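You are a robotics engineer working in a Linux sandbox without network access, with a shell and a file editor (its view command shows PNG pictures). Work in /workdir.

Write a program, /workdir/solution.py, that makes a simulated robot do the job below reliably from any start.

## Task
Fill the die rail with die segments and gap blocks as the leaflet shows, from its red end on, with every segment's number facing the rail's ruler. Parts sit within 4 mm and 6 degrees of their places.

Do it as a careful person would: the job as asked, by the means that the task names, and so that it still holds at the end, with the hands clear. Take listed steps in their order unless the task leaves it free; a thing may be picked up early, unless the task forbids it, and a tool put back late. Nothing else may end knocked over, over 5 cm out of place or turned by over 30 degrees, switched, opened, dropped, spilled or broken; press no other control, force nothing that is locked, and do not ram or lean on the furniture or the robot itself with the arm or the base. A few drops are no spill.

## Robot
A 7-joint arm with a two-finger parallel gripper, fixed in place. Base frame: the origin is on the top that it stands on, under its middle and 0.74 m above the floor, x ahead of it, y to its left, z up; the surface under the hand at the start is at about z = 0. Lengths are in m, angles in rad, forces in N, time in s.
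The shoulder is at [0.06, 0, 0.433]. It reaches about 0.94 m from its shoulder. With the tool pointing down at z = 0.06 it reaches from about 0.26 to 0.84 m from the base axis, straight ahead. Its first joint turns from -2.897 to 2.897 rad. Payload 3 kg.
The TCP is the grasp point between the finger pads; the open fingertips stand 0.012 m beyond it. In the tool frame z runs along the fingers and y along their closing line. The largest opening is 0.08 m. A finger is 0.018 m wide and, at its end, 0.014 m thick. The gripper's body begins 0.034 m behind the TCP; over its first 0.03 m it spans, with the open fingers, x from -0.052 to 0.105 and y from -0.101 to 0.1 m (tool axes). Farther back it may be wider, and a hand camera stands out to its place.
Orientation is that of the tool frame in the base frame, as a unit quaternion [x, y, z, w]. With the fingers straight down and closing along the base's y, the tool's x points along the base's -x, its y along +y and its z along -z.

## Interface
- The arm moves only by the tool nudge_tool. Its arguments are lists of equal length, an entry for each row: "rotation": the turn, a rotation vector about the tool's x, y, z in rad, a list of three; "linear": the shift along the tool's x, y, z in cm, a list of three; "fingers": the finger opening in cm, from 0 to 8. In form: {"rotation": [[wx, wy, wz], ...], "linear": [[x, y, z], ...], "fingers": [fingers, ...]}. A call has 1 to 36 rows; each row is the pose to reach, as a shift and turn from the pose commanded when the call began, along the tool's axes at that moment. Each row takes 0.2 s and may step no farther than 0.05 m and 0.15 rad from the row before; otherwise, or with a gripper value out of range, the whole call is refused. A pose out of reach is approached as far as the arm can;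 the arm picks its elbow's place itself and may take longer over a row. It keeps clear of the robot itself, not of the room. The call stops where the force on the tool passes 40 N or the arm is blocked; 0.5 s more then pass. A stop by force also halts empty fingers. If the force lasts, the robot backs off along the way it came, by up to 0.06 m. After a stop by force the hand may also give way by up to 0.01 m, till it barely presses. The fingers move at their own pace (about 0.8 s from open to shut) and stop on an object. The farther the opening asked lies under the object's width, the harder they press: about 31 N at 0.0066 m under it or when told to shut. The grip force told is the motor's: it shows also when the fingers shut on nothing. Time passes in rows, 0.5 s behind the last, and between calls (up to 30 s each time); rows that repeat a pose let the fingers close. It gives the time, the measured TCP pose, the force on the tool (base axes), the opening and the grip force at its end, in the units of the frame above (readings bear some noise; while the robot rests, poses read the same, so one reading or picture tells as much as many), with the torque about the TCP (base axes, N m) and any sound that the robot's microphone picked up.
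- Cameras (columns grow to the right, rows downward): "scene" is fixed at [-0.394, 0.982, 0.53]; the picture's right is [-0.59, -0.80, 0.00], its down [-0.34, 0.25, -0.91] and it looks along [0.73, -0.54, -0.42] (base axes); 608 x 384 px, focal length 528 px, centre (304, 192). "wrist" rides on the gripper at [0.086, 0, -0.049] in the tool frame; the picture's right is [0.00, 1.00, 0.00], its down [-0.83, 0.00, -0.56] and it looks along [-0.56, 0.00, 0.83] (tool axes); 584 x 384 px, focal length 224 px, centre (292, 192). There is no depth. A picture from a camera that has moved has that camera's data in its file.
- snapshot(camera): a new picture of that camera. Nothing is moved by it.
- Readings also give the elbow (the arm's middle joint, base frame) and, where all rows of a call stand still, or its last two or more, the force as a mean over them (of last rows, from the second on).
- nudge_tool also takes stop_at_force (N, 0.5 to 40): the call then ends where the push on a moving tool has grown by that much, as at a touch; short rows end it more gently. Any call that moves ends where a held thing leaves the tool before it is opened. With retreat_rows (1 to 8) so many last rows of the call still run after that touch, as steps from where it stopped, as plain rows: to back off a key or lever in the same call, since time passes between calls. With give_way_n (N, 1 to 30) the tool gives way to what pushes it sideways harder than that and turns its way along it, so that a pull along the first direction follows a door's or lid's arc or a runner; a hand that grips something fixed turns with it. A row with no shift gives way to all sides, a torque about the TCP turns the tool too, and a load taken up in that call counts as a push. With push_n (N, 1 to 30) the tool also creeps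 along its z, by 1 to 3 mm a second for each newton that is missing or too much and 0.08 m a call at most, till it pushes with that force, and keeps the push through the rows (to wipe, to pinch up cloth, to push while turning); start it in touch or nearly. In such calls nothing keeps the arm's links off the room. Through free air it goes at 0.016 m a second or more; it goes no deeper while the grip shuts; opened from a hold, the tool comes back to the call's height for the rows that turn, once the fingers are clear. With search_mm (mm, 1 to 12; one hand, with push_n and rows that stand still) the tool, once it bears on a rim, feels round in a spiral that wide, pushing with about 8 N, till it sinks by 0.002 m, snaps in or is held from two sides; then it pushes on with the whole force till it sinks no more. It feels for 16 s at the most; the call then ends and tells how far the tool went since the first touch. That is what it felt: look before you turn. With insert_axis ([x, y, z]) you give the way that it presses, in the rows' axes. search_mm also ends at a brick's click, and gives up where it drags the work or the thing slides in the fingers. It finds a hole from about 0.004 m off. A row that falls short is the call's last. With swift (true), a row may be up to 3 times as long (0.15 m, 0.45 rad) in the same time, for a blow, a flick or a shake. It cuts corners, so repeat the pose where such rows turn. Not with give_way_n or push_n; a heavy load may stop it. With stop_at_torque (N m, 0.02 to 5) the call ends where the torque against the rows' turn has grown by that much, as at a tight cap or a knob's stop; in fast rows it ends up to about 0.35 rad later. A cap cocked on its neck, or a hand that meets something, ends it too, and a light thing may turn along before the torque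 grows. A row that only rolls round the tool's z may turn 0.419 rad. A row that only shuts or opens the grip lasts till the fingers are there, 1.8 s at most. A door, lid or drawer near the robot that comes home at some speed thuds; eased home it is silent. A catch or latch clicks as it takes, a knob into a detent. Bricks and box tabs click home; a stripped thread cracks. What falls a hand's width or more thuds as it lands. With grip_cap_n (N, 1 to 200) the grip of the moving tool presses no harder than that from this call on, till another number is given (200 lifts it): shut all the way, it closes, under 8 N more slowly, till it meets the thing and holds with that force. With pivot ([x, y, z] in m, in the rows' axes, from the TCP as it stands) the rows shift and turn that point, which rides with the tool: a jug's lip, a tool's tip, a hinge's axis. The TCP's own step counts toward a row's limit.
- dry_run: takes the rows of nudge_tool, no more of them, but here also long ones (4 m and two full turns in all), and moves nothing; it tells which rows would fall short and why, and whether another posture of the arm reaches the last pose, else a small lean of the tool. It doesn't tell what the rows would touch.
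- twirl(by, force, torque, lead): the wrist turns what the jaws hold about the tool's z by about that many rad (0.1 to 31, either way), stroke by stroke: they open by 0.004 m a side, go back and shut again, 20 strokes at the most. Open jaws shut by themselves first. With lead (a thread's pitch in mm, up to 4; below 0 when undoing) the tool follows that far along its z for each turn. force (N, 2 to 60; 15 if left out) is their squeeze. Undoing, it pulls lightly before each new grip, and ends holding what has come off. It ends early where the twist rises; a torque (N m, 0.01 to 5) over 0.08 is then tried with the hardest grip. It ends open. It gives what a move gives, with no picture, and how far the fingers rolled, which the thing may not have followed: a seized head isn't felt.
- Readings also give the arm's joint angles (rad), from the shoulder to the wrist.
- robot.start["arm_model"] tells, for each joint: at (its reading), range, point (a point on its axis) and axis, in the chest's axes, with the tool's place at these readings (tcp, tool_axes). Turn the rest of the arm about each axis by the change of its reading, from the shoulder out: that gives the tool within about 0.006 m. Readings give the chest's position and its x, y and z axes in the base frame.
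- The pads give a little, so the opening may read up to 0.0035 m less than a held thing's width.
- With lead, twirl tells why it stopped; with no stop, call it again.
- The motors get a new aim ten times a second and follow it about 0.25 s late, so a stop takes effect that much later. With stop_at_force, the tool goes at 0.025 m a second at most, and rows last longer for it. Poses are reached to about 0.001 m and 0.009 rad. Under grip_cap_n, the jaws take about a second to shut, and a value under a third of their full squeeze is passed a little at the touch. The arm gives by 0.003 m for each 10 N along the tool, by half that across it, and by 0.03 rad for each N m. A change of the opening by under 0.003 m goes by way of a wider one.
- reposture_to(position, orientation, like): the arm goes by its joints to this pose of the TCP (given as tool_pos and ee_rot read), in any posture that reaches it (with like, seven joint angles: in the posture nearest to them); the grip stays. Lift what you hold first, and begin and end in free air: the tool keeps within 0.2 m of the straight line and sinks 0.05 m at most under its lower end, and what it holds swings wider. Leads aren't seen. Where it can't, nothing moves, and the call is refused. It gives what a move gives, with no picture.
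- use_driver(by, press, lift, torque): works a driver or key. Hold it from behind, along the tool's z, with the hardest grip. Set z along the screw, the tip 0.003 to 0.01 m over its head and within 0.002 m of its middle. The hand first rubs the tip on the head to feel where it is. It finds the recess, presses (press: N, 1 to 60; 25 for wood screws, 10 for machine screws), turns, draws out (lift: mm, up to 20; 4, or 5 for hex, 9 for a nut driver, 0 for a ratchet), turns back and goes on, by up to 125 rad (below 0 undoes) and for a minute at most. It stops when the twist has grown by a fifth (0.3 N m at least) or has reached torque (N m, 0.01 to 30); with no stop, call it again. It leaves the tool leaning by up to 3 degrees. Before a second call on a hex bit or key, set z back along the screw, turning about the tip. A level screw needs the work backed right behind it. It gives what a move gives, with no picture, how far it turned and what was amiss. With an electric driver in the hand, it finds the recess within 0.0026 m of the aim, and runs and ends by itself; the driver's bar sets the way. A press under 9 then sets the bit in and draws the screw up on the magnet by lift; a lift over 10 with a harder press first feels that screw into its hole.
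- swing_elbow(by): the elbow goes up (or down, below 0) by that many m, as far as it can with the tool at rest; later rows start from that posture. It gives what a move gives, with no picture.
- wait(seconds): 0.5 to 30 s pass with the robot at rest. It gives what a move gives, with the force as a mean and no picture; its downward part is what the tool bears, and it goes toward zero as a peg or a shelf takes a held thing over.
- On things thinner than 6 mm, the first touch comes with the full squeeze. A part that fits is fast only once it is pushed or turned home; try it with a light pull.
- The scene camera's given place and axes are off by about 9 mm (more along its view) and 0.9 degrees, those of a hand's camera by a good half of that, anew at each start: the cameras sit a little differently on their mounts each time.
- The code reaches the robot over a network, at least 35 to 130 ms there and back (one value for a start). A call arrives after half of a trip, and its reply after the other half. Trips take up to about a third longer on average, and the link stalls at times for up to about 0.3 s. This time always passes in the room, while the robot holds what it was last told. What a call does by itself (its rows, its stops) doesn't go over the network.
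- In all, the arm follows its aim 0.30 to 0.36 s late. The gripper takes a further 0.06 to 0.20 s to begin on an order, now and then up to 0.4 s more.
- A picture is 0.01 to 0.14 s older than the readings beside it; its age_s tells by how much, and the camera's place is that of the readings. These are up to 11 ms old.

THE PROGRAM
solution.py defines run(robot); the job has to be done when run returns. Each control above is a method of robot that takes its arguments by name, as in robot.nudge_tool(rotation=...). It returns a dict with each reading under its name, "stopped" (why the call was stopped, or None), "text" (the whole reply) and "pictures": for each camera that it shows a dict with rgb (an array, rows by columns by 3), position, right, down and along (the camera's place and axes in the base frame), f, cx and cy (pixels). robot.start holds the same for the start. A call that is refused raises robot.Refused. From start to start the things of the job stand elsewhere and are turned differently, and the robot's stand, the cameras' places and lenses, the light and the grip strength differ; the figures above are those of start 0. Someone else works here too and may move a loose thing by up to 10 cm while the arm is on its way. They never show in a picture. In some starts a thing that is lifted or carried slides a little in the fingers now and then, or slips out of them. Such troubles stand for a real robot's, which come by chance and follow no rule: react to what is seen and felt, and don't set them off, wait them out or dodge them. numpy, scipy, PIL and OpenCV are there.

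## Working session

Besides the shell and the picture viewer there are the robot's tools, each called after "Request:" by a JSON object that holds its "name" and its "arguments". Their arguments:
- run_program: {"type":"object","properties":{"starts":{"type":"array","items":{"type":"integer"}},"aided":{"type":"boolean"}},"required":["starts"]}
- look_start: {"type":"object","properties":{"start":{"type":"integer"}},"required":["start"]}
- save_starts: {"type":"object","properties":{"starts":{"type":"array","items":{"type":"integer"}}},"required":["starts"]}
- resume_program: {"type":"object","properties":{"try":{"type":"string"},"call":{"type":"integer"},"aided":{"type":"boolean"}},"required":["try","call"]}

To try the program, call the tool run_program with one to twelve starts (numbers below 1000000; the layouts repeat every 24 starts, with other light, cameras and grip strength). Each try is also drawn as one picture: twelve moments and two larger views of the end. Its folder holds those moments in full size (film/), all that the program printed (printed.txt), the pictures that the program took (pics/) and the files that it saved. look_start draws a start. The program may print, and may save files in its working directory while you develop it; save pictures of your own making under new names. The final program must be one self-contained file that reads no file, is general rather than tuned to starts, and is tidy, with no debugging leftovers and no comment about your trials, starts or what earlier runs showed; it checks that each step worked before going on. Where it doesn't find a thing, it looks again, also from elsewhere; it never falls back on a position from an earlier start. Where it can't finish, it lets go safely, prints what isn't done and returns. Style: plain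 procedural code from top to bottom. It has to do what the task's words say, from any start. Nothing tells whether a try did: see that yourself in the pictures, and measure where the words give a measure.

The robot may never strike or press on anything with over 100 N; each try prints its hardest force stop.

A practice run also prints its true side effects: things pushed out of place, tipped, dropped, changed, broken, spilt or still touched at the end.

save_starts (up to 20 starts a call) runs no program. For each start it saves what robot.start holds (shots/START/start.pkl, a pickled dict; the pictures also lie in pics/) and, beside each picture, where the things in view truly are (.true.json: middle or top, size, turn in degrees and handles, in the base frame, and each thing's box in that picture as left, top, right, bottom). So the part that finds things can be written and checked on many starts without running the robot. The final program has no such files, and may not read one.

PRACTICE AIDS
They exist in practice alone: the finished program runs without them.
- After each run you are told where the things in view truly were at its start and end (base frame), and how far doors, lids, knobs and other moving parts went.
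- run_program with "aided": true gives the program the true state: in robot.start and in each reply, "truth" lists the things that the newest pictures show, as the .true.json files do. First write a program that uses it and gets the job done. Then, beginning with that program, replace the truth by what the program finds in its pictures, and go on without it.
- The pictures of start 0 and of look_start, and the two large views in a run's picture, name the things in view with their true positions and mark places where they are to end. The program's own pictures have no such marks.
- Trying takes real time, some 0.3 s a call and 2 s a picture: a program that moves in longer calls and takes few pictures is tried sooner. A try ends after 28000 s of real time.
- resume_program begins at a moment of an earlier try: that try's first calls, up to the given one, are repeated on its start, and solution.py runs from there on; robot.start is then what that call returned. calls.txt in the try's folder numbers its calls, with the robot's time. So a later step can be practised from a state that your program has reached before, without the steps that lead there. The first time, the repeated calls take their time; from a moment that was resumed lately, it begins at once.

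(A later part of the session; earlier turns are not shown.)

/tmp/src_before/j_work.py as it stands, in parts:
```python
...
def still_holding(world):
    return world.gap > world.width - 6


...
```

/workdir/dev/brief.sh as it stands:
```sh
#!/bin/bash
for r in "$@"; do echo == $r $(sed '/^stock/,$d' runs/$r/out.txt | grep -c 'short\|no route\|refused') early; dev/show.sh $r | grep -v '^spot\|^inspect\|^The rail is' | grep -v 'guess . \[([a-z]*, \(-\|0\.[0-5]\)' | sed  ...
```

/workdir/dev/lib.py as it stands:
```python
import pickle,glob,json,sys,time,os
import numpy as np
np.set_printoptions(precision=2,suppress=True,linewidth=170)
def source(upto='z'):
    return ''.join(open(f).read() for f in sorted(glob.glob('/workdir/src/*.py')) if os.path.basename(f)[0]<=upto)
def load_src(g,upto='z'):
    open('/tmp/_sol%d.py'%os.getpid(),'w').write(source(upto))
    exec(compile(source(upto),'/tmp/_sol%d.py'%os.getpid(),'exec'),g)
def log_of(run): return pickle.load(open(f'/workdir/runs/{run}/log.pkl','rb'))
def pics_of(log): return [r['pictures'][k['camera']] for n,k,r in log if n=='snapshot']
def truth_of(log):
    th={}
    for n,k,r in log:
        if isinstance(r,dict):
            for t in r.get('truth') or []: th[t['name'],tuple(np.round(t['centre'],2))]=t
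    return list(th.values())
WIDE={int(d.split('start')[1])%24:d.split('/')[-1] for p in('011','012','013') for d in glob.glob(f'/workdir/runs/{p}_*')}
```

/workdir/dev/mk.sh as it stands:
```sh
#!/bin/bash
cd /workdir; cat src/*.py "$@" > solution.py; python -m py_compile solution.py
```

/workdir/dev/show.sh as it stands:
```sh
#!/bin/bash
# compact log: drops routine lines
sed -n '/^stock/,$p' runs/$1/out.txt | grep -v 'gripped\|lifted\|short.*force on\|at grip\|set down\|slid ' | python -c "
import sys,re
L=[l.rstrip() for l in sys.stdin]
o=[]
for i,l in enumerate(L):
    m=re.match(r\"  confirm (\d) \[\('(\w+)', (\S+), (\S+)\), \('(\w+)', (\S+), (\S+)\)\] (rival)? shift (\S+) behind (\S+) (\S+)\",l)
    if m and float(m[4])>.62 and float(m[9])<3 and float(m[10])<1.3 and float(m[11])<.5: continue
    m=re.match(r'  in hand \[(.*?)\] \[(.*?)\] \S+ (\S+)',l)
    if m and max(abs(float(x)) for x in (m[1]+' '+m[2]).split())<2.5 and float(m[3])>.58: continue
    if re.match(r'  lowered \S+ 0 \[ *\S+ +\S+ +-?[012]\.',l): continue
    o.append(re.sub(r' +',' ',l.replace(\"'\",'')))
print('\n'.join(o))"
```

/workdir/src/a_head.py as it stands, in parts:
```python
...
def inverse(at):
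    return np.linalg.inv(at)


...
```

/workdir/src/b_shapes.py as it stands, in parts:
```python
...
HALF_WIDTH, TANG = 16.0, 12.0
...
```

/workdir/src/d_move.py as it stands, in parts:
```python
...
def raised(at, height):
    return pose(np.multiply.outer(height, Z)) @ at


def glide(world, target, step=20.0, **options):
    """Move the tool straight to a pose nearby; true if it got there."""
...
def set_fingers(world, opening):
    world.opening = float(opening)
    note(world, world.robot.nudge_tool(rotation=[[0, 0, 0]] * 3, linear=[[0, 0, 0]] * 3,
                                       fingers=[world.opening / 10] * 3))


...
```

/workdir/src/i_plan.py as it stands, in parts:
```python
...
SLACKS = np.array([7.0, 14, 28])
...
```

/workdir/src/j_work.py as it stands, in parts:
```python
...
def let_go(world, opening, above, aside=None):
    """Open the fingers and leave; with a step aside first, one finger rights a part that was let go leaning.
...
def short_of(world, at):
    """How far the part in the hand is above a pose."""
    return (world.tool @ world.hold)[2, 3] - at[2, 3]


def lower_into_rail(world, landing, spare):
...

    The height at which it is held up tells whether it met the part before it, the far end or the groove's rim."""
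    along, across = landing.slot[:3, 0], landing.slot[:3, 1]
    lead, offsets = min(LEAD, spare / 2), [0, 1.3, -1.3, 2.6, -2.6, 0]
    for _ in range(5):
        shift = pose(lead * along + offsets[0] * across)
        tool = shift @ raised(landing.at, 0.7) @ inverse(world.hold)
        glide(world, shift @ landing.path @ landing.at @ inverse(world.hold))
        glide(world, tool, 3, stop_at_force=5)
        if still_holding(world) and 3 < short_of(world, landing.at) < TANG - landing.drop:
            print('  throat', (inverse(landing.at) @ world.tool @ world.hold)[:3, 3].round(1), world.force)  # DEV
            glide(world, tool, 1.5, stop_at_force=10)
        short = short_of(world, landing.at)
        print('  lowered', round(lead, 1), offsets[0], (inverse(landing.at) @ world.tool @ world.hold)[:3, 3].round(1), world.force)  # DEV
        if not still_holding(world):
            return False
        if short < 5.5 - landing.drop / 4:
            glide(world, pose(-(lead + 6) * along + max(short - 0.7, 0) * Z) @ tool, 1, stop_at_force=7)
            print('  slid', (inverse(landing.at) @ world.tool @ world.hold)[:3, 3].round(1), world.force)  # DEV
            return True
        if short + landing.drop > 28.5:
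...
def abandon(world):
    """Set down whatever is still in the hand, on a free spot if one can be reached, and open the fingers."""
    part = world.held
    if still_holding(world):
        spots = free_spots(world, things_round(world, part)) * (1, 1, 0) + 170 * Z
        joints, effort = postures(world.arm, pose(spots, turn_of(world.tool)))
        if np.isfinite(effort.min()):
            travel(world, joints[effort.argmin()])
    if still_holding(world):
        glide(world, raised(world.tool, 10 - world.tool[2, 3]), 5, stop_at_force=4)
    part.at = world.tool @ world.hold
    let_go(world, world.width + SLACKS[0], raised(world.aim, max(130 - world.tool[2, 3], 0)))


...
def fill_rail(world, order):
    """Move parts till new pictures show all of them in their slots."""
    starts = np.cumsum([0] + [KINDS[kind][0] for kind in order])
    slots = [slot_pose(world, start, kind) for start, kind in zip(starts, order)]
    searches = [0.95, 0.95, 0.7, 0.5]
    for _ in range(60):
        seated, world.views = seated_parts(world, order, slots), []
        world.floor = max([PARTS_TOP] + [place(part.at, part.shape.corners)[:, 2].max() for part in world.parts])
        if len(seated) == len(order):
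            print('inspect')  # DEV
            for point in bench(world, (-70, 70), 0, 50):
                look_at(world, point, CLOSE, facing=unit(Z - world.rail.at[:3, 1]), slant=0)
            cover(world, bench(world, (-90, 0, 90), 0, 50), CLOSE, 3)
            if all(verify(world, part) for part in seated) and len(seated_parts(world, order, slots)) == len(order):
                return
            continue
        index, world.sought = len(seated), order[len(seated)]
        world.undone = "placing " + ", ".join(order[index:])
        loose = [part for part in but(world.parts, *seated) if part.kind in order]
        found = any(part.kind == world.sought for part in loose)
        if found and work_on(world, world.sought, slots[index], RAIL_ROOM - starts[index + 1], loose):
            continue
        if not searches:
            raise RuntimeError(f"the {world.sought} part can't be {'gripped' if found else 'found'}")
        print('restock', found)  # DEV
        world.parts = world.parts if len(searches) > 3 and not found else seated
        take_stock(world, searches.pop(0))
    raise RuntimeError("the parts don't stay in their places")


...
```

```bash
cd /workdir; dev/brief.sh 024_start161 024_start169 | sed 's/ confirm.*//; s/ in hand.*//; s/, (\w*, [^]]*)\]/]/' | grep -v '^ *$\|guess [34]\|abandon 0'
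```

```text
== 024_start161 0 early
stock 28
0 red Z t0 mat 0 @79 | 
0 red X t30 mat 0 @99 | 0 red Y t0 rail 0 @115 |  short 3.1 stopped in row 10: the held thing left the tool @ 121
 pick failed 0.0
 guess 2 [(red, 13.1, 0.79, 24.2, )] [ -18. -124. 16.] 0.0
0 red X t30 mat 0 @137 |  short 0.5 the held thing left the tool @ 144
 guess 2 [(red, 8.0, 0.75, 17.5, )] [ -66. -159. 25.] 0.0
0 red Y t30 mat 0 @156 | 
 guess 2 [(red, 9.2, 0.76, 16.8, )] [ -61. -249. 25.] 0.0
0 red Y t30 mat 0 @166 | 0 red Y t0 rail 0 @183 |  short 12.6 stopped in row 10: the held thing left the tool @ 190
 pick failed 0.2
 guess 2 [(red, 14.0, 0.76, 21.7, )] [ 66. -88. 16.] 0.0
0 red X t0 mat 0 @197 | 
0 red X t30 mat 0 @219 | 0 red Y t0 rail 0 @235 |  throat [ 4.9 -0. 3.2] [ 1.8 0. -4. ]
1 white Y t0 rail 0 @252 | 2 gap Y t0 rail 0 @273 | 3 blue Y t0 rail 0 @295 | 4 orange Y t0 rail 0 @315 | 5 green Y t40 rail 6 @344 | 6 gap X t20 mat 0 @367 | 6 gap X t30 mat 0 @392 |  short 0.5 the held thing left the tool @ 402
 guess 2 [(gap, 6.2, 0.84, 14.7, )] [ 114. -215. 13.] 0.0
6 gap Y t0 mat 0 @414 | 6 gap Y t50 rail 6 @429 |  short 0.8 stopped in row 10: the held thing left the tool @ 435
 pick failed 0.0
 guess 2 [(gap, 6.3, 0.86, 14.9, )] [ -72. -212. 8.] -1.0
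6 gap X t30 mat 0 @447 | 
6 gap X t0 mat 0 @469 | 6 gap X t30 mat 0 @483 | 
 abandon 24.1
 guess 2 [(gap, 6.3, 0.92, 15.5, )] [ -13. -145. 22.] 1.0
6 gap Y t0 rail 0 @503 |  throat [4.4 0.2 6.8] [-1.2 0.2 -1.3]
7 purple Y t0 rail 0 @521 | 8 black X t10 mat 0 @537 |  short 17.2 stopped in row 9: the held thing left the tool @ 546
 pick failed 0.0
 guess 2 [(black, 7.8, 0.76, 16.1, L)] [280. 64. 21.] 1.0
8 black X t10 mat 0 @555 | 
8 black Y t10 rail 0 @584 | 
== 024_start169 0 early
stock 28
0 red Y t0 rail 0 @80 |  short 18.4 stopped in row 9: the held thing left the tool @ 87
 pick failed 0.0
 guess 2 [(red, 12.9, 0.86, 23.5, )] [120. 177. 22.] 1.0
0 red Y t10 rail 0 @100 |  throat [ 5.4 -0.1 3.1] [-0.1 -0.7 -5. ]
1 white Y t30 rail 0 @118 | 
 abandon 11.3
 guess 2 [(white, 6.0, 0.73, 13.2, )] [284. 46. 16.] 0.0
1 white Z t20 mat 0 @143 |  pick failed 44.9
 guess 2 [(white, 6.6, 0.79, 14.6, )] [284. 47. 16.] 0.0
1 white Z t20 mat 0 @158 |  pick failed 45.3
 guess 2 [(white, 6.1, 0.77, 13.8, )] [282. 47. 16.] 0.0
1 white Z t30 mat 0 @171 | 
1 white X t30 mat 0 @195 |  short 19.8 stopped in row 9: the held thing left the tool @ 200
 pick failed 0.1
 guess 2 [(white, 7.2, 0.81, 15.3, )] [ 106. -163. 16.] 0.0
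1 white X t30 mat 0 @208 |  short 19.4 stopped in row 9: the held thing left the tool @ 214
 pick failed 0.1
 guess 2 [(white, 7.2, 0.82, 15.4, )] [ 102. -165. 16.] 0.0
1 white X t30 mat 0 @222 |  short 8.7 the held thing left the tool @ 231
 guess 2 [(white, 6.9, 0.79, 14.8, )] [ 235. -102. 10.] 0.0
1 white Y t30 mat 0 @246 | 
1 white Y t0 rail 0 @262 |  short 6.6 stopped in row 10: the held thing left the tool @ 269
 pick failed 0.0
 guess 2 [(white, 6.7, 0.77, 17.7, )] [ 110. -129. 16.] 0.0
1 white X t0 mat 0 @279 |  pick failed 0.0
 guess 2 [(white, 7.3, 0.8, 15.3, )] [ 81. -127. 10.] 0.0
1 white Y t0 mat 0 @293 | 1 white Y t30 mat 0 @306 | 1 white Y t0 rail 0 @321 | 2 gap Y t0 rail 0 @337 | 3 blue Y t0 rail 0 @354 | 4 orange Y t0 rail 0 @369 | 5 green Z t10 mat 0 @387 |  pick failed 49.5
 guess 2 [(green, 6.2, 0.87, 17.6, )] [29. 51. 16.] 0.0
5 green Z t10 mat 0 @398 |  pick failed 49.6
 guess 2 [(green, 7.0, 0.69, 16.6, )] [29. 51. 16.] 0.0
 guess 2 [(green, 0.6, 0.39, 2.2, L)] [56. 40. 72.] 0.4
5 green Z t0 mat 0 @410 | 
5 green X t30 mat 0 @428 | 
5 green Y t0 rail 0 @444 | 6 gap Y t0 rail 0 @460 | 
 throat [-3.5 0.1 3.7] [0.6 0.4 0.6]
 lowered 4.0 0 [-3.3 0.1 3.5] [-1.8 1.3 8.8]
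7 purple Y t10 rail 0 @480 | 8 black X t10 mat 0 @498 | 
8 black X t30 mat 0 @515 | 
8 black Y t10 rail 0 @530 |  throat [ 1.8 -0. 3.7] [-0.5 0.3 -2.9]
```

```bash
cd /workdir; o=runs/024_start169/out.txt; grep -B8 -A1 'abandon 11.3' $o | cut -c1-150; echo; grep -A7 'call 279' $o | cut -c1-150; echo; grep -A5 'call 143\|call 387' $o | cut -c1-150; echo;  grep -A16 'call 460' $o | cut -c1-150; echo; grep -B9 'abandon 24.1' runs/024_start161/out.txt | cut -c1-150; python - <<'EOF'
import sys;sys.path.insert(0,'dev')
from lib import *
L=log_of('024_start169')
for j in range(124,136):
    n,k,x=L[j];print(j,n,x.get('tool_pos'),x.get('finger_gap'),x.get('contact_force'),(x.get('stopped') or '')[:50])
EOF
```

```text
  slid [1.6 0.1 1.7] [-1.2  1.3 -3.7]
  confirm 1 [('red', 3.8, 0.81), ('red', 3.9, 0.81)]  shift 0.8 behind 0.1 -3.0
1 white Y tilt 30 [ 7. -0. 35.] op 39.0 rail 0 cost 3.4 call 118
  confirm: no view
  confirm 3 [('white', 5.5, 0.89), ('white', 5.5, 0.9)]  shift 0.2 behind 0.1 -2.6
  at grip [1.4 0.5 0.6] [ 0.1 -0.  -0.3] [ 0.4  0.1 -0.4]
  gripped 31.9 32.0 [-0.13 -0.23  1.09]
  lifted 31.9 [-0.7 -0.2 -1.1]
  abandon 11.3
spot 2.7 [284.  48.   0.]

1 white X tilt 0 [ 0. -2. 22.] op 34.0 mat 0 cost 7.2 call 279
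  confirm 1 [('white', 5.2, 0.66), ('white', 5.2, 0.66)]  shift 0.3 behind 0.0 -3.1
  at grip [-0.1 -1.3  0.9] [-0.  -0.2  0. ] [ 0.2  0.2 -0.8]
  gripped 19.8 20.0 [-0.08 -0.18  0.49]
  lifted 0.0 [-0.2  0.6  0.7]
  pick failed 0.0
spot 2.8 [  80. -126.    0.]
  guess 2 [('white', 7.3, 0.8, 15.3, ''), ('white', 6.6, 0.72, 13.8, '')] [  81. -127.   10.] 0.0

1 white Z tilt 20 [-0.  4. 21.] op 70.0 mat 0 cost 13.0 call 143
  confirm 1 [('white', 6.7, 0.77), ('white', 7.0, 0.77)]  shift 1.0 behind 0.3 -3.6
  at grip [ 0.5 -0.6  0.5] [ 0.  -0.  -0.1] [-0.5  0.7  0. ]
  gripped 44.9 42.0 [-0.01 -0.01  0.23]
  pick failed 44.9
spot 2.8 [278.  48.   0.]
--
5 green Z tilt 10 [ 3. -4. 21.] op 70.0 mat 0 cost 12.6 call 387
  confirm 1 [('green', 5.6, 0.76), ('green', 5.8, 0.76)]  shift 0.6 behind 0.3 -3.8
  at grip [-0.3 -0.6  0.1] [ 0.2  0.  -0.1] [-0.2 -0.2  0.5]
  gripped 49.5 42.0 [-0.26  0.09  0.06]
  pick failed 49.5
spot 2.8 [38. 48.  0.]

6 gap Y tilt 0 [-3.  0. 29.] op 46.0 rail 0 cost 1.4 call 460
  confirm 1 [('gap', 7.0, 0.92), ('gap', 7.0, 0.92)]  shift 0.6 behind 0.0 -0.0
  at grip [1.6 0.4 1.3] [-0.2 -0.1  0.1] [ 0.9 -0.3  0.2]
  gripped 31.1 32.0 [0.01 0.05 0.  ]
  lifted 31.1 [-0.3 -0.5 -0.2]
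  in hand [1.1 0.  2.9] [0.  0.1 0. ] 3.1 0.76
    short 3.0 stopped in row 20: the force on the tool changed by as much as was asked; the commanded po call 474
  throat [-3.5  0.1  3.7] [0.6 0.4 0.6]
  lowered 4.0 0 [-3.3  0.1  3.5] [-1.8  1.3  8.8]
    short 5.5 stopped in row 7: the force on the tool changed by as much as was asked; the commanded pos call 476
  slid [0.6 0.2 3.5] [-0.8 -0.5  3.5]
  confirm 1 [('gap', 2.4, 0.92), ('gap', 2.5, 0.92)]  shift 0.5 behind 0.1 0.0
7 purple Y tilt 10 [ 3.  0. 31.] op 46.0 rail 0 cost 0.8 call 480
  confirm 1 [('purple', 5.8, 0.85), ('purple', 6.2, 0.85)]  shift 0.7 behind 0.4 -2.3
  at grip [-0.1 -0.8  0.3] [ 0.   0.1 -0.3] [ 0.2 -0.8  0.3]
  gripped 31.8 32.0 [0.06 0.09 0.07]
  lifted 31.8 [-0.3  0.5 -1.9]

    short 1.8 stopped in row 8: the force on the tool changed by as much as was asked; the commanded pos call 479
  set down [-0.4  0.2 -0.1] [-0.4  0.   0.9]
  confirm 1 [('gap', 5.9, 0.83), ('gap', 5.9, 0.83)]  shift 0.6 behind 0.0 -0.0
6 gap X tilt 30 [ 0. -4. 28.] op 39.0 mat 0 cost 11.6 call 483
  confirm 1 [('gap', 6.0, 0.9), ('gap', 6.2, 0.9)]  shift 0.2 behind 0.3 -0.0
  at grip [-0.3  0.5 -0.2] [ 0.1  0.2 -0.2] [ 1.6  0.  -0.1]
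  gripped 24.9 25.0 [-0.01 -0.16  0.04]
  lifted 24.1 [-0.8 -0.7  0. ]
  in hand [ 2.4  0.  20.8] [ 0.  56.5  0. ] 43.5 0.31
  abandon 24.1
124 reposture_to [0.1475, -0.2229, 0.1019] 0.039 [1.7, 0.6, 0.5] 
125 snapshot None None None 
126 reposture_to [0.1692, -0.1952, 0.1157] 0.039 [-0.3, -0.3, 0.2] 
127 snapshot None None None 
128 reposture_to [0.1482, -0.1508, 0.115] 0.039 [0.1, -0.5, 1.3] 
129 nudge_tool [0.1482, -0.1499, 0.0352] 0.039 [0.4, 0.1, -0.4] 
130 nudge_tool [0.1482, -0.1499, 0.0352] 0.0319 [0.2, 0.4, 0.0] 
131 nudge_tool [0.1492, -0.1519, 0.1153] 0.0319 [-0.7, -0.2, -1.1] 
132 reposture_to [0.224, -0.1786, 0.1112] 0.0113 [-0.4, -0.4, -1.0] 
133 nudge_tool [0.2239, -0.1786, 0.1111] 0.0393 [-0.3, 0.0, 0.6] 
134 nudge_tool [0.225, -0.1783, 0.1289] 0.0393 [-0.1, 0.7, -0.9] 
135 reposture_to [0.2802, -0.2058, 0.1632] 0.0393 [0.3, -0.4, -0.5] 
```

View /workdir/runs/024_start161/pics/673_wrist.png

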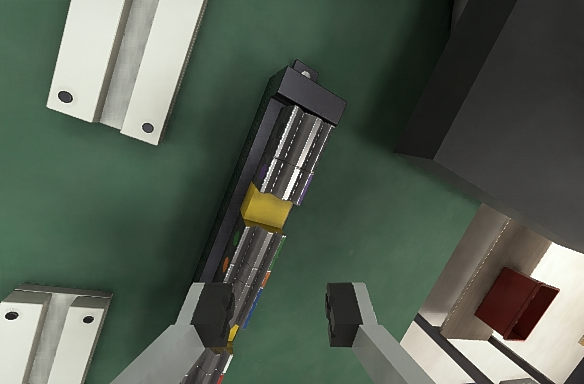

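```bash
cd /workdir; python - <<'EOF'
def sub(p,*pairs):
    s=open(p).read()
    for a,b in pairs:
        assert s.count(a)==1,(p,a,s.count(a))
        s=s.replace(a,b)
    open(p,'w').write(s)
sub('src/j_work.py',
('''        glide(world, tool, 3, stop_at_force=5)
        if still_holding(world) and 3 < short_of(world, landing.at) < TANG - landing.drop:
            print('  throat', (inverse(landing.at) @ world.tool @ world.hold)[:3, 3].round(1), world.force)  # DEV
            glide(world, tool, 1.5, stop_at_force=10)
''','''        free = glide(world, raised(tool, 3.5), 3, stop_at_force=5)
        if still_holding(world) and (free or short_of(world, landing.at) < TANG - landing.drop):
            if not free: print('  throat', (inverse(landing.at) @ world.tool @ world.hold)[:3, 3].round(1), world.force)  # DEV
            glide(world, tool, 1.2, stop_at_force=10)
'''),
('''    part = world.held
    if still_holding(world):
''','''    part, opening = world.held, world.width + SLACKS[0]
    set_fingers(world, 0)
    world.width = max(world.gap, 9)
    if still_holding(world):
'''),
("let_go(world, world.width + SLACKS[0], raised(world.aim, max(130","let_go(world, opening, raised(world.aim, max(130"),
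("    searches = [0.95, 0.95, 0.7, 0.5]\n    for _ in range(60):","    searches = [[0.95, 0.95, 0.7, 0.5] for _ in order]\n    for _ in range(90):"),
("        if not searches:","        if not searches[index]:"),
("if len(searches) > 3 and","if len(searches[index]) > 3 and"),
("searches.pop(0)","searches[index].pop(0)"))
EOF
dev/mk.sh dev/shim.py; sed -n '/^def abandon/,/^def put/p' src/j_work.py
```

```text
def abandon(world):
    """Set down whatever is still in the hand, on a free spot if one can be reached, and open the fingers."""
    part, opening = world.held, world.width + SLACKS[0]
    set_fingers(world, 0)
    world.width = max(world.gap, 9)
    if still_holding(world):
        spots = free_spots(world, things_round(world, part)) * (1, 1, 0) + 170 * Z
        joints, effort = postures(world.arm, pose(spots, turn_of(world.tool)))
        if np.isfinite(effort.min()):
            travel(world, joints[effort.argmin()])
    if still_holding(world):
        glide(world, raised(world.tool, 10 - world.tool[2, 3]), 5, stop_at_force=4)
    part.at = world.tool @ world.hold
    let_go(world, opening, raised(world.aim, max(130 - world.tool[2, 3], 0)))


def put(world, part, landing, slot, spare):
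```

Request:
{"name": "run_program", "arguments": {"starts": [172,173,178,182,187,201,214,333,1007,4242,90210,777777]}}

```text
start 172: the program ran to its end; ended at 863 s after 394 calls; force stops 0; side effects: none; picture: runs/025_start172/film.png
truly, at the start (base frame, m): red die segment middle [0.388, 0.456, 0.021], turned 80.0 degrees; white die segment middle [0.265, 0.233, 0.021], turned -126.0 degrees; gap block middle [0.275, 0.636, 0.016], turned 26.0 degrees; blue die segment middle [0.401, -0.043, 0.016], turned 32.0 degrees; orange die segment middle [0.414, 0.705, 0.021], turned -50.0 degrees; green die segment middle [0.279, 0.077, 0.021], turned -14.0 degrees; gap block middle [0.387, 0.066, 0.015], turned 168.0 degrees; purple die segment middle [0.252, 0.547, 0.021], turned -48.0 degrees; black die segment middle [0.329, 0.316, 0.021], turned 7.0 degrees; leaflet middle [0.554, 0.235, 0.133], turned -99.0 degrees; pink die segment middle [0.33, 0.54, 0.03], turned -90.0 degrees
truly, at the end (base frame, m): red die segment middle [0.215, 0.409, 0.043], turned -90.0 degrees; white die segment middle [0.215, 0.374, 0.043], turned -90.0 degrees; gap block middle [0.215, 0.242, 0.037], turned -90.0 degrees; blue die segment middle [0.215, 0.319, 0.043], turned -90.0 degrees; orange die segment middle [0.215, 0.292, 0.043], turned -90.0 degrees; green die segment middle [0.215, 0.269, 0.043], turned -90.0 degrees; gap block middle [0.215, 0.352, 0.037], turned 90.0 degrees; purple die segment middle [0.215, 0.217, 0.043], turned -90.0 degrees; black die segment middle [0.215, 0.186, 0.043], turned -90.0 degrees; leaflet middle [0.554, 0.235, 0.133], turned -99.0 degrees; pink die segment middle [0.33, 0.54, 0.03], turned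 -90.0 degrees
confirm 3 [('black', 3.7, 0.85), ('black', 3.7, 0.85)]  shift 0.6 behind 0.0 -3.4
The rail is filled: red, white, gap, blue, orange, green, gap, purple, black
real 1058 s, cpu 140 s, calls 395

start 173: the program ran to its end; ended at 806 s after 374 calls; force stops 0; side effects: none; picture: runs/025_start173/film.png
truly, at the start (base frame, m): red die segment middle [0.759, 0.185, 0.016], turned -178.0 degrees; white die segment middle [0.166, -0.071, 0.021], turned -5.0 degrees; gap block middle [0.455, 0.051, 0.015], turned 165.0 degrees; blue die segment middle [0.366, -0.249, 0.021], turned 45.0 degrees; orange die segment middle [0.632, 0.278, 0.021], turned 173.0 degrees; green die segment middle [0.407, -0.159, 0.021], turned 13.0 degrees; gap block middle [0.309, -0.339, 0.015], turned -132.0 degrees; purple die segment middle [0.549, -0.062, 0.021], turned 28.0 degrees; black die segment middle [0.276, -0.07, 0.021], turned 88.0 degrees; teal die segment middle [0.177, -0.29, 0.03], turned -135.0 degrees
truly, at the end (base frame, m): red die segment middle [0.477, 0.172, 0.043], turned -135.0 degrees; white die segment middle [0.452, 0.148, 0.043], turned -135.0 degrees; gap block middle [0.358, 0.054, 0.037], turned -135.0 degrees; blue die segment middle [0.413, 0.109, 0.043], turned -135.0 degrees; orange die segment middle [0.393, 0.09, 0.043], turned -135.0 degrees; green die segment middle [0.377, 0.074, 0.043], turned -135.0 degrees; gap block middle [0.436, 0.132, 0.037], turned -135.0 degrees; purple die segment middle [0.34, 0.037, 0.043], turned -135.0 degrees; black die segment middle [0.319, 0.015, 0.043], turned -135.0 degrees; teal die segment middle [0.177, -0.29, 0.03], turned -135.0 degrees
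confirm 3 [('black', 2.3, 0.81), ('black', 2.3, 0.81)]  shift 0.5 behind 0.0 -3.4
The rail is filled: red, white, gap, blue, orange, green, gap, purple, black
real 1022 s, cpu 159 s, calls 375

start 178: the program ran to its end; ended at 954 s after 452 calls; force stops 0; side effects: none; picture: runs/025_start178/film.png
truly, at the start (base frame, m): red die segment middle [0.4, 0.449, 0.021], turned -123.0 degrees; white die segment middle [0.251, 0.049, 0.021], turned -105.0 degrees; gap block middle [0.152, 0.456, 0.015], turned -138.0 degrees; blue die segment middle [0.397, 0.238, 0.021], turned 61.0 degrees; orange die segment middle [0.25, 0.363, 0.016], turned 3.0 degrees; green die segment middle [0.321, 0.223, 0.021], turned -89.0 degrees; gap block middle [0.217, -0.163, 0.015], turned 142.0 degrees; purple die segment middle [0.424, 0.359, 0.021], turned -102.0 degrees; black die segment middle [0.457, -0.023, 0.021], turned -130.0 degrees; pink die segment middle [0.33, 0.49, 0.03], turned -90.0 degrees
truly, at the end (base frame, m): red die segment middle [0.215, 0.359, 0.043], turned -90.0 degrees; white die segment middle [0.215, 0.324, 0.043], turned -90.0 degrees; gap block middle [0.215, 0.192, 0.037], turned 90.0 degrees; blue die segment middle [0.215, 0.269, 0.043], turned -90.0 degrees; orange die segment middle [0.215, 0.242, 0.043], turned -90.0 degrees; green die segment middle [0.215, 0.219, 0.043], turned -90.0 degrees; gap block middle [0.215, 0.302, 0.037], turned -90.0 degrees; purple die segment middle [0.215, 0.167, 0.043], turned -90.0 degrees; black die segment middle [0.215, 0.136, 0.043], turned -90.0 degrees; pink die segment middle [0.33, 0.49, 0.03], turned -90.0 degrees
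confirm 2 [('black', 2.4, 0.86), ('black', 2.4, 0.86)]  shift 0.6 behind 0.0 -2.2
The rail is filled: red, white, gap, blue, orange, green, gap, purple, black
real 1163 s, cpu 149 s, calls 453

start 182: the program ran to its end; ended at 774 s after 360 calls; force stops 0; side effects: none; picture: runs/025_start182/film.png
truly, at the start (base frame, m): red die segment middle [0.772, -0.401, 0.016], turned -2.0 degrees; white die segment middle [0.367, -0.323, 0.021], turned 41.0 degrees; gap block middle [0.496, -0.279, 0.015], turned -156.0 degrees; blue die segment middle [0.424, -0.386, 0.021], turned -147.0 degrees; orange die segment middle [0.784, -0.232, 0.021], turned 116.0 degrees; green die segment middle [0.381, -0.268, 0.021], turned 123.0 degrees; gap block middle [0.058, -0.379, 0.015], turned -8.0 degrees; purple die segment middle [0.35, -0.393, 0.021], turned -103.0 degrees; black die segment middle [0.191, -0.402, 0.021], turned -118.0 degrees; teal die segment middle [-0.03, -0.33, 0.03], turned -180.0 degrees; leaflet middle [0.417, -0.58, 0.133], turned -176.0 degrees
truly, at the end (base frame, m): red die segment middle [0.509, -0.215, 0.043], turned -180.0 degrees; white die segment middle [0.474, -0.215, 0.043], turned -180.0 degrees; gap block middle [0.342, -0.215, 0.037], turned 180.0 degrees; blue die segment middle [0.419, -0.215, 0.043], turned -180.0 degrees; orange die segment middle [0.392, -0.215, 0.043], turned -180.0 degrees; green die segment middle [0.369, -0.215, 0.043], turned -180.0 degrees; gap block middle [0.452, -0.215, 0.037], turned -180.0 degrees; purple die segment middle [0.317, -0.215, 0.043], turned 180.0 degrees; black die segment middle [0.287, -0.215, 0.043], turned -180.0 degrees; teal die segment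 middle [-0.03, -0.33, 0.03], turned -180.0 degrees; leaflet middle [0.417, -0.58, 0.133], turned -176.0 degrees
confirm 3 [('black', 3.4, 0.74), ('black', 4.1, 0.79)]  shift 0.6 behind 1.2 -4.5
The rail is filled: red, white, gap, blue, orange, green, gap, purple, black
real 946 s, cpu 130 s, calls 361

start 187: the program ran to its end; ended at 668 s after 309 calls; force stops 0; side effects: none; picture: runs/025_start187/film.png
truly, at the start (base frame, m): red die segment middle [0.34, 0.582, 0.021], turned -16.0 degrees; white die segment middle [0.351, 0.011, 0.021], turned -152.0 degrees; gap block middle [0.145, 0.668, 0.015], turned -173.0 degrees; blue die segment middle [0.255, 0.377, 0.016], turned 167.0 degrees; orange die segment middle [0.199, 0.682, 0.021], turned 4.0 degrees; green die segment middle [0.332, 0.31, 0.021], turned -174.0 degrees; gap block middle [0.234, 0.339, 0.015], turned -59.0 degrees; purple die segment middle [0.348, 0.668, 0.021], turned -104.0 degrees; black die segment middle [0.369, 0.101, 0.021], turned -3.0 degrees; leaflet middle [0.512, 0.4, 0.133], turned -83.0 degrees; pink die segment middle [0.28, 0.59, 0.03], turned -90.0 degrees
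truly, at the end (base frame, m): red die segment middle [0.165, 0.459, 0.043], turned -90.0 degrees; white die segment middle [0.165, 0.424, 0.043], turned -90.0 degrees; gap block middle [0.165, 0.401, 0.037], turned 90.0 degrees; blue die segment middle [0.165, 0.369, 0.043], turned -90.0 degrees; orange die segment middle [0.165, 0.341, 0.043], turned -90.0 degrees; green die segment middle [0.165, 0.319, 0.043], turned -90.0 degrees; gap block middle [0.165, 0.291, 0.037], turned 90.0 degrees; purple die segment middle [0.165, 0.267, 0.043], turned -90.0 degrees; black die segment middle [0.165, 0.236, 0.043], turned -90.0 degrees; leaflet middle [0.512, 0.4, 0.133], turned -83.0 degrees; pink die segment middle [0.28, 0.59, 0.03], turned -90.0 degrees
confirm 3 [('black', 3.1, 0.71), ('black', 3.1, 0.71)]  shift 0.3 behind 0.0 -4.0
The rail is filled: red, white, gap, blue, orange, green, gap, purple, black
real 870 s, cpu 109 s, calls 310

start 201: the program ran to its end; ended at 886 s after 398 calls; force stops 0; side effects: none; picture: runs/025_start201/film.png
truly, at the start (base frame, m): red die segment middle [0.343, 0.65, 0.021], turned 153.0 degrees; white die segment middle [0.212, 0.334, 0.021], turned 56.0 degrees; gap block middle [0.133, 0.791, 0.015], turned -103.0 degrees; blue die segment middle [0.209, 0.164, 0.016], turned 118.0 degrees; orange die segment middle [0.35, 0.4, 0.021], turned 33.0 degrees; green die segment middle [0.206, 0.098, 0.016], turned 114.0 degrees; gap block middle [0.353, 0.095, 0.015], turned -148.0 degrees; purple die segment middle [0.085, 0.581, 0.021], turned -169.0 degrees; black die segment middle [0.283, 0.374, 0.021], turned 62.0 degrees; leaflet middle [0.502, 0.291, 0.133], turned -87.0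 degrees; pink die segment middle [0.28, 0.64, 0.03], turned -90.0 degrees
truly, at the end (base frame, m): red die segment middle [0.165, 0.509, 0.043], turned -90.0 degrees; white die segment middle [0.165, 0.474, 0.043], turned -90.0 degrees; gap block middle [0.165, 0.341, 0.037], turned 90.0 degrees; blue die segment middle [0.165, 0.419, 0.043], turned -90.0 degrees; orange die segment middle [0.165, 0.391, 0.043], turned -90.0 degrees; green die segment middle [0.165, 0.369, 0.043], turned -90.0 degrees; gap block middle [0.165, 0.451, 0.037], turned -90.0 degrees; purple die segment middle [0.165, 0.316, 0.043], turned -90.0 degrees; black die segment middle [0.165, 0.286, 0.043], turned -90.0 degrees; leaflet middle [0.502, 0.291, 0.133], turned -87.0 degrees; pink die segment middle [0.28, 0.64, 0.03], turned -90.0 degrees
confirm 3 [('black', 3.8, 0.92), ('black', 3.9, 0.92)]  shift 0.2 behind 0.2 -4.9
The rail is filled: red, white, gap, blue, orange, green, gap, purple, black
real 1104 s, cpu 133 s, calls 399

start 214: the program ran to its end; ended at 750 s after 359 calls; force stops 0; side effects: none; picture: runs/025_start214/film.png
truly, at the start (base frame, m): red die segment middle [0.588, 0.121, 0.021], turned 180.0 degrees; white die segment middle [0.325, 0.004, 0.021], turned -176.0 degrees; gap block middle [0.555, 0.225, 0.015], turned -71.0 degrees; blue die segment middle [0.784, 0.282, 0.016], turned 100.0 degrees; orange die segment middle [0.666, 0.39, 0.021], turned 92.0 degrees; green die segment middle [0.531, 0.159, 0.021], turned 29.0 degrees; gap block middle [0.475, -0.03, 0.015], turned -120.0 degrees; purple die segment middle [0.795, 0.326, 0.021], turned 29.0 degrees; black die segment middle [0.421, 0.101,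 0.016], turned 144.0 degrees; teal die segment middle [0.247, -0.148, 0.03], turned -135.0 degrees; leaflet middle [0.723, -0.031, 0.133], turned -140.0 degrees
truly, at the end (base frame, m): red die segment middle [0.547, 0.314, 0.043], turned -135.0 degrees; white die segment middle [0.522, 0.289, 0.043], turned -135.0 degrees; gap block middle [0.429, 0.195, 0.037], turned 45.0 degrees; blue die segment middle [0.484, 0.25, 0.043], turned -135.0 degrees; orange die segment middle [0.464, 0.231, 0.043], turned -135.0 degrees; green die segment middle [0.448, 0.215, 0.043], turned -135.0 degrees; gap block middle [0.507, 0.273, 0.037], turned 45.0 degrees; purple die segment middle [0.411, 0.178, 0.043], turned -135.0 degrees; black die segment middle [0.39, 0.156, 0.043], turned -135.0 degrees; teal die segment middle [0.247, -0.148, 0.03], turned -135.0 degrees; leaflet middle [0.723, -0.031, 0.133], turned -140.0 degrees
confirm 2 [('black', 3.1, 0.76), ('black', 3.6, 0.74)]  shift 1.1 behind 0.4 -4.4
The rail is filled: red, white, gap, blue, orange, green, gap, purple, black
real 973 s, cpu 132 s, calls 360

start 333: the program ran to its end; ended at 1110 s after 523 calls; force stops 0; side effects: none; picture: runs/025_start333/film.png
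truly, at the start (base frame, m): red die segment middle [0.425, -0.324, 0.021], turned 115.0 degrees; white die segment middle [0.274, -0.367, 0.021], turned -115.0 degrees; gap block middle [0.713, -0.086, 0.015], turned 5.0 degrees; blue die segment middle [0.333, -0.225, 0.018], turned -33.0 degrees; orange die segment middle [0.652, -0.346, 0.021], turned -72.0 degrees; green die segment middle [0.185, -0.231, 0.016], turned 87.0 degrees; gap block middle [0.19, -0.431, 0.015], turned 77.0 degrees; purple die segment middle [0.416, -0.234, 0.021], turned -51.0 degrees; black die segment middle [0.093, -0.343, 0.021], turned -174.0 degrees; leaflet middle [0.492, -0.51, 0.133], turned 176.0 degrees; teal die segment middle [-0.03, -0.28, 0.03], turned -180.0 degrees
truly, at the end (base frame, m): red die segment middle [0.509, -0.165, 0.043], turned -180.0 degrees; white die segment middle [0.474, -0.165, 0.043], turned -180.0 degrees; gap block middle [0.452, -0.165, 0.037], turned 0.0 degrees; blue die segment middle [0.419, -0.165, 0.043], turned -180.0 degrees; orange die segment middle [0.392, -0.165, 0.043], turned -180.0 degrees; green die segment middle [0.369, -0.165, 0.043], turned -180.0 degrees; gap block middle [0.342, -0.165, 0.037], turned -180.0 degrees; purple die segment middle [0.317, -0.165, 0.043], turned -180.0 degrees; black die segment middle [0.287, -0.165, 0.043], turned -180.0 degrees; leaflet middle [0.492, -0.51, 0.133], turned 176.0 degrees; teal die segment middle [-0.03, -0.28, 0.03], turned -180.0 degrees
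confirm 2 [('black', 2.9, 0.75), ('black', 2.9, 0.75)]  shift 0.5 behind 0.0 -3.5
The rail is filled: red, white, gap, blue, orange, green, gap, purple, black
real 1251 s, cpu 178 s, calls 524

start 1007: the program ran to its end; ended at 842 s after 395 calls; force stops 0; side effects: none; picture: runs/025_start1007/film.png
truly, at the start (base frame, m): red die segment middle [0.502, 0.273, 0.021], turned 53.0 degrees; white die segment middle [0.347, -0.089, 0.021], turned -98.0 degrees; gap block middle [0.5, 0.134, 0.015], turned 138.0 degrees; blue die segment middle [0.402, -0.026, 0.021], turned -153.0 degrees; orange die segment middle [0.826, 0.329, 0.021], turned -31.0 degrees; green die segment middle [0.455, 0.218, 0.021], turned -13.0 degrees; gap block middle [0.302, 0.061, 0.015], turned 16.0 degrees; purple die segment middle [0.353, 0.126, 0.021], turned 44.0 degrees; black die segment middle [0.439, 0.153, 0.021], turned -151.0 degrees; pink die segment middle [0.651, 0.325, 0.03], turned -135.0 degrees; leaflet middle [0.668, -0.01, 0.133], turned -144.0 degrees
truly, at the end (base frame, m): red die segment middle [0.476, 0.314, 0.043], turned -135.0 degrees; white die segment middle [0.452, 0.289, 0.043], turned -135.0 degrees; gap block middle [0.436, 0.273, 0.037], turned 45.0 degrees; blue die segment middle [0.413, 0.25, 0.043], turned -135.0 degrees; orange die segment middle [0.393, 0.231, 0.043], turned -135.0 degrees; green die segment middle [0.377, 0.215, 0.043], turned -135.0 degrees; purple die segment middle [0.341, 0.178, 0.043], turned -135.0 degrees; black die segment middle [0.319, 0.157, 0.043], turned -135.0 degrees; pink die segment middle [0.651, 0.325, 0.03], turned -135.0 degrees; leaflet middle [0.668, -0.01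, 0.133], turned -144.0 degrees
confirm 3 [('black', 3.3, 0.75), ('black', 3.7, 0.74)]  shift 0.4 behind 0.3 -3.0
The rail is filled: red, white, gap, blue, orange, green, gap, purple, black
real 1069 s, cpu 150 s, calls 396

start 4242: the program ran to its end; ended at 560 s after 256 calls; force stops 0; side effects: none; picture: runs/025_start4242/film.png
truly, at the start (base frame, m): red die segment middle [0.374, -0.34, 0.021], turned -112.0 degrees; white die segment middle [0.043, -0.368, 0.021], turned -144.0 degrees; gap block middle [0.491, -0.34, 0.015], turned -59.0 degrees; blue die segment middle [0.404, -0.25, 0.021], turned -2.0 degrees; orange die segment middle [0.69, -0.356, 0.021], turned -84.0 degrees; green die segment middle [0.317, -0.342, 0.021], turned -8.0 degrees; gap block middle [0.211, -0.222, 0.015], turned -93.0 degrees; purple die segment middle [0.223, -0.348, 0.021], turned -118.0 degrees; black die segment middle [0.141, -0.377, 0.021], turned -114.0 degrees; pink die segment middle [0.64, -0.28, 0.03], turned -180.0 degrees; leaflet middle [0.401, -0.518, 0.133], turned -172.0 degrees
truly, at the end (base frame, m): red die segment middle [0.509, -0.165, 0.043], turned -180.0 degrees; white die segment middle [0.474, -0.165, 0.043], turned -180.0 degrees; gap block middle [0.452, -0.165, 0.037], turned -180.0 degrees; blue die segment middle [0.419, -0.165, 0.043], turned -180.0 degrees; orange die segment middle [0.392, -0.165, 0.043], turned -180.0 degrees; green die segment middle [0.369, -0.165, 0.043], turned -180.0 degrees; gap block middle [0.342, -0.165, 0.037], turned 0.0 degrees; purple die segment middle [0.317, -0.165, 0.043], turned -180.0 degrees; black die segment middle [0.287, -0.165, 0.043], turned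 -180.0 degrees; pink die segment middle [0.64, -0.28, 0.03], turned -180.0 degrees; leaflet middle [0.401, -0.518, 0.133], turned -172.0 degrees
confirm 3 [('black', 3.2, 0.9), ('black', 3.2, 0.9)]  shift 0.7 behind 0.0 -3.9
The rail is filled: red, white, gap, blue, orange, green, gap, purple, black
real 707 s, cpu 85 s, calls 257

start 90210: the program ran to its end; ended at 808 s after 364 calls; force stops 0; side effects: none; picture: runs/025_start90210/film.png
truly, at the start (base frame, m): red die segment middle [0.374, -0.34, 0.021], turned -112.0 degrees; white die segment middle [0.043, -0.368, 0.021], turned -144.0 degrees; gap block middle [0.491, -0.34, 0.015], turned -59.0 degrees; blue die segment middle [0.404, -0.25, 0.021], turned -2.0 degrees; orange die segment middle [0.69, -0.356, 0.021], turned -84.0 degrees; green die segment middle [0.317, -0.342, 0.021], turned -8.0 degrees; gap block middle [0.211, -0.222, 0.015], turned -93.0 degrees; purple die segment middle [0.223, -0.348, 0.021], turned -118.0 degrees; black die segment middle [0.141, -0.377, 0.021], turned -114.0 degrees; leaflet middle [0.401, -0.518, 0.133], turned -172.0 degrees; pink die segment middle [0.64, -0.28, 0.03], turned -180.0 degrees; teal die segment middle [-0.03, -0.28, 0.03], turned -180.0 degrees
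truly, at the end (base frame, m): red die segment middle [0.509, -0.165, 0.043], turned -180.0 degrees; white die segment middle [0.474, -0.165, 0.043], turned -180.0 degrees; gap block middle [0.452, -0.165, 0.037], turned 180.0 degrees; blue die segment middle [0.419, -0.165, 0.043], turned 180.0 degrees; orange die segment middle [0.392, -0.165, 0.043], turned 180.0 degrees; green die segment middle [0.369, -0.165, 0.043], turned 180.0 degrees; gap block middle [0.342, -0.165, 0.037], turned 0.0 degrees; purple die segment middle [0.317, -0.165, 0.043], turned 180.0 degrees; black die segment middle [0.287, -0.165, 0.043], turned -180.0 degrees; leaflet middle [0.401, -0.518, 0.133], turned -172.0 degrees; pink die segment middle [0.64, -0.28, 0.03], turned -180.0 degrees; teal die segment middle [-0.03, -0.28, 0.03], turned -180.0 degrees
confirm 3 [('black', 3.1, 0.82), ('black', 3.4, 0.81)]  shift 0.6 behind 0.2 -4.8
The rail is filled: red, white, gap, blue, orange, green, gap, purple, black
real 1065 s, cpu 151 s, calls 365

start 777777: the program ran to its end; ended at 852 s after 397 calls; force stops 0; side effects: none; picture: runs/025_start777777/film.png
truly, at the start (base frame, m): red die segment middle [0.343, 0.65, 0.021], turned 153.0 degrees; white die segment middle [0.212, 0.334, 0.021], turned 56.0 degrees; gap block middle [0.132, 0.791, 0.015], turned -103.0 degrees; blue die segment middle [0.209, 0.164, 0.016], turned 118.0 degrees; orange die segment middle [0.349, 0.4, 0.021], turned 33.0 degrees; green die segment middle [0.206, 0.098, 0.016], turned 114.0 degrees; gap block middle [0.353, 0.095, 0.015], turned -148.0 degrees; purple die segment middle [0.084, 0.581, 0.021], turned -169.0 degrees; black die segment middle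 [0.283, 0.374, 0.021], turned 62.0 degrees; pink die segment middle [0.28, 0.64, 0.03], turned -90.0 degrees
truly, at the end (base frame, m): red die segment middle [0.165, 0.509, 0.043], turned -90.0 degrees; white die segment middle [0.165, 0.474, 0.043], turned -90.0 degrees; gap block middle [0.165, 0.342, 0.037], turned 90.0 degrees; blue die segment middle [0.165, 0.419, 0.043], turned -90.0 degrees; orange die segment middle [0.165, 0.392, 0.043], turned -90.0 degrees; green die segment middle [0.165, 0.369, 0.043], turned -90.0 degrees; gap block middle [0.165, 0.452, 0.037], turned -90.0 degrees; purple die segment middle [0.165, 0.317, 0.043], turned -90.0 degrees; black die segment middle [0.165, 0.286, 0.043], turned -90.0 degrees; pink die segment middle [0.28, 0.64, 0.03], turned -90.0 degrees
confirm 3 [('black', 3.5, 0.84), ('black', 3.5, 0.85)]  shift 0.3 behind 0.1 -4.1
The rail is filled: red, white, gap, blue, orange, green, gap, purple, black
real 1088 s, cpu 134 s, calls 398
```

```bash
cd /workdir; grep -c 'abandon\|pick failed' runs/025_*/out.txt | sed 's/runs.025_start//; s/.out.txt//' | tr '\n' ' '; echo; grep 'DRAG\|restock\|no route\|refused\|abandon [1-9]\|pick failed [1-9]\|limit' runs/025_*/out.txt | cut -c1-150
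```

```text
1007:2 172:0 173:3 178:3 182:0 187:0 201:2 214:1 333:5 4242:0 777777:0 90210:3 
runs/025_start1007/out.txt:  pick failed 10.2
runs/025_start173/out.txt:  pick failed 36.7
```

```bash
cd /workdir && cat dev/final.sh && bash dev/final.sh && wc -l solution.py && grep -c DEV solution.py; awk 'length>120' solution.py | wc -l; grep -n "print(" solution.py; python3 -m py_compile solution.py && echo ok; grep -n "open(\|import " solution.py
```

```text
#!/bin/bash
cd /workdir; cat src/*.py | grep -v '# DEV' > solution.py; python -m py_compile solution.py
1772 solution.py
0
0
1767:        print("The rail is filled:", ", ".join(order))
1769:        print(f"Not done: {world.undone}, as {reason}")
ok
10:from functools import lru_cache
11:from itertools import product
12:from types import SimpleNamespace
14:import cv2
15:import numpy as np
16:from scipy.sparse.csgraph import dijkstra
17:from scipy.spatial.transform import Rotation
18:from scipy.stats import qmc
```

```bash
cd /workdir && ls runs | tail -15; ls runs/025_start1007/pics | tail -8
```

```text
024_start169
024_start170
024_start171
025_start1007
025_start172
025_start173
025_start178
025_start182
025_start187
025_start201
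025_start214
025_start333
025_start4242
025_start777777
025_start90210
436_wrist.json
436_wrist.png
439_wrist.json
439_wrist.png
441_wrist.json
441_wrist.png
443_wrist.json
443_wrist.png
```

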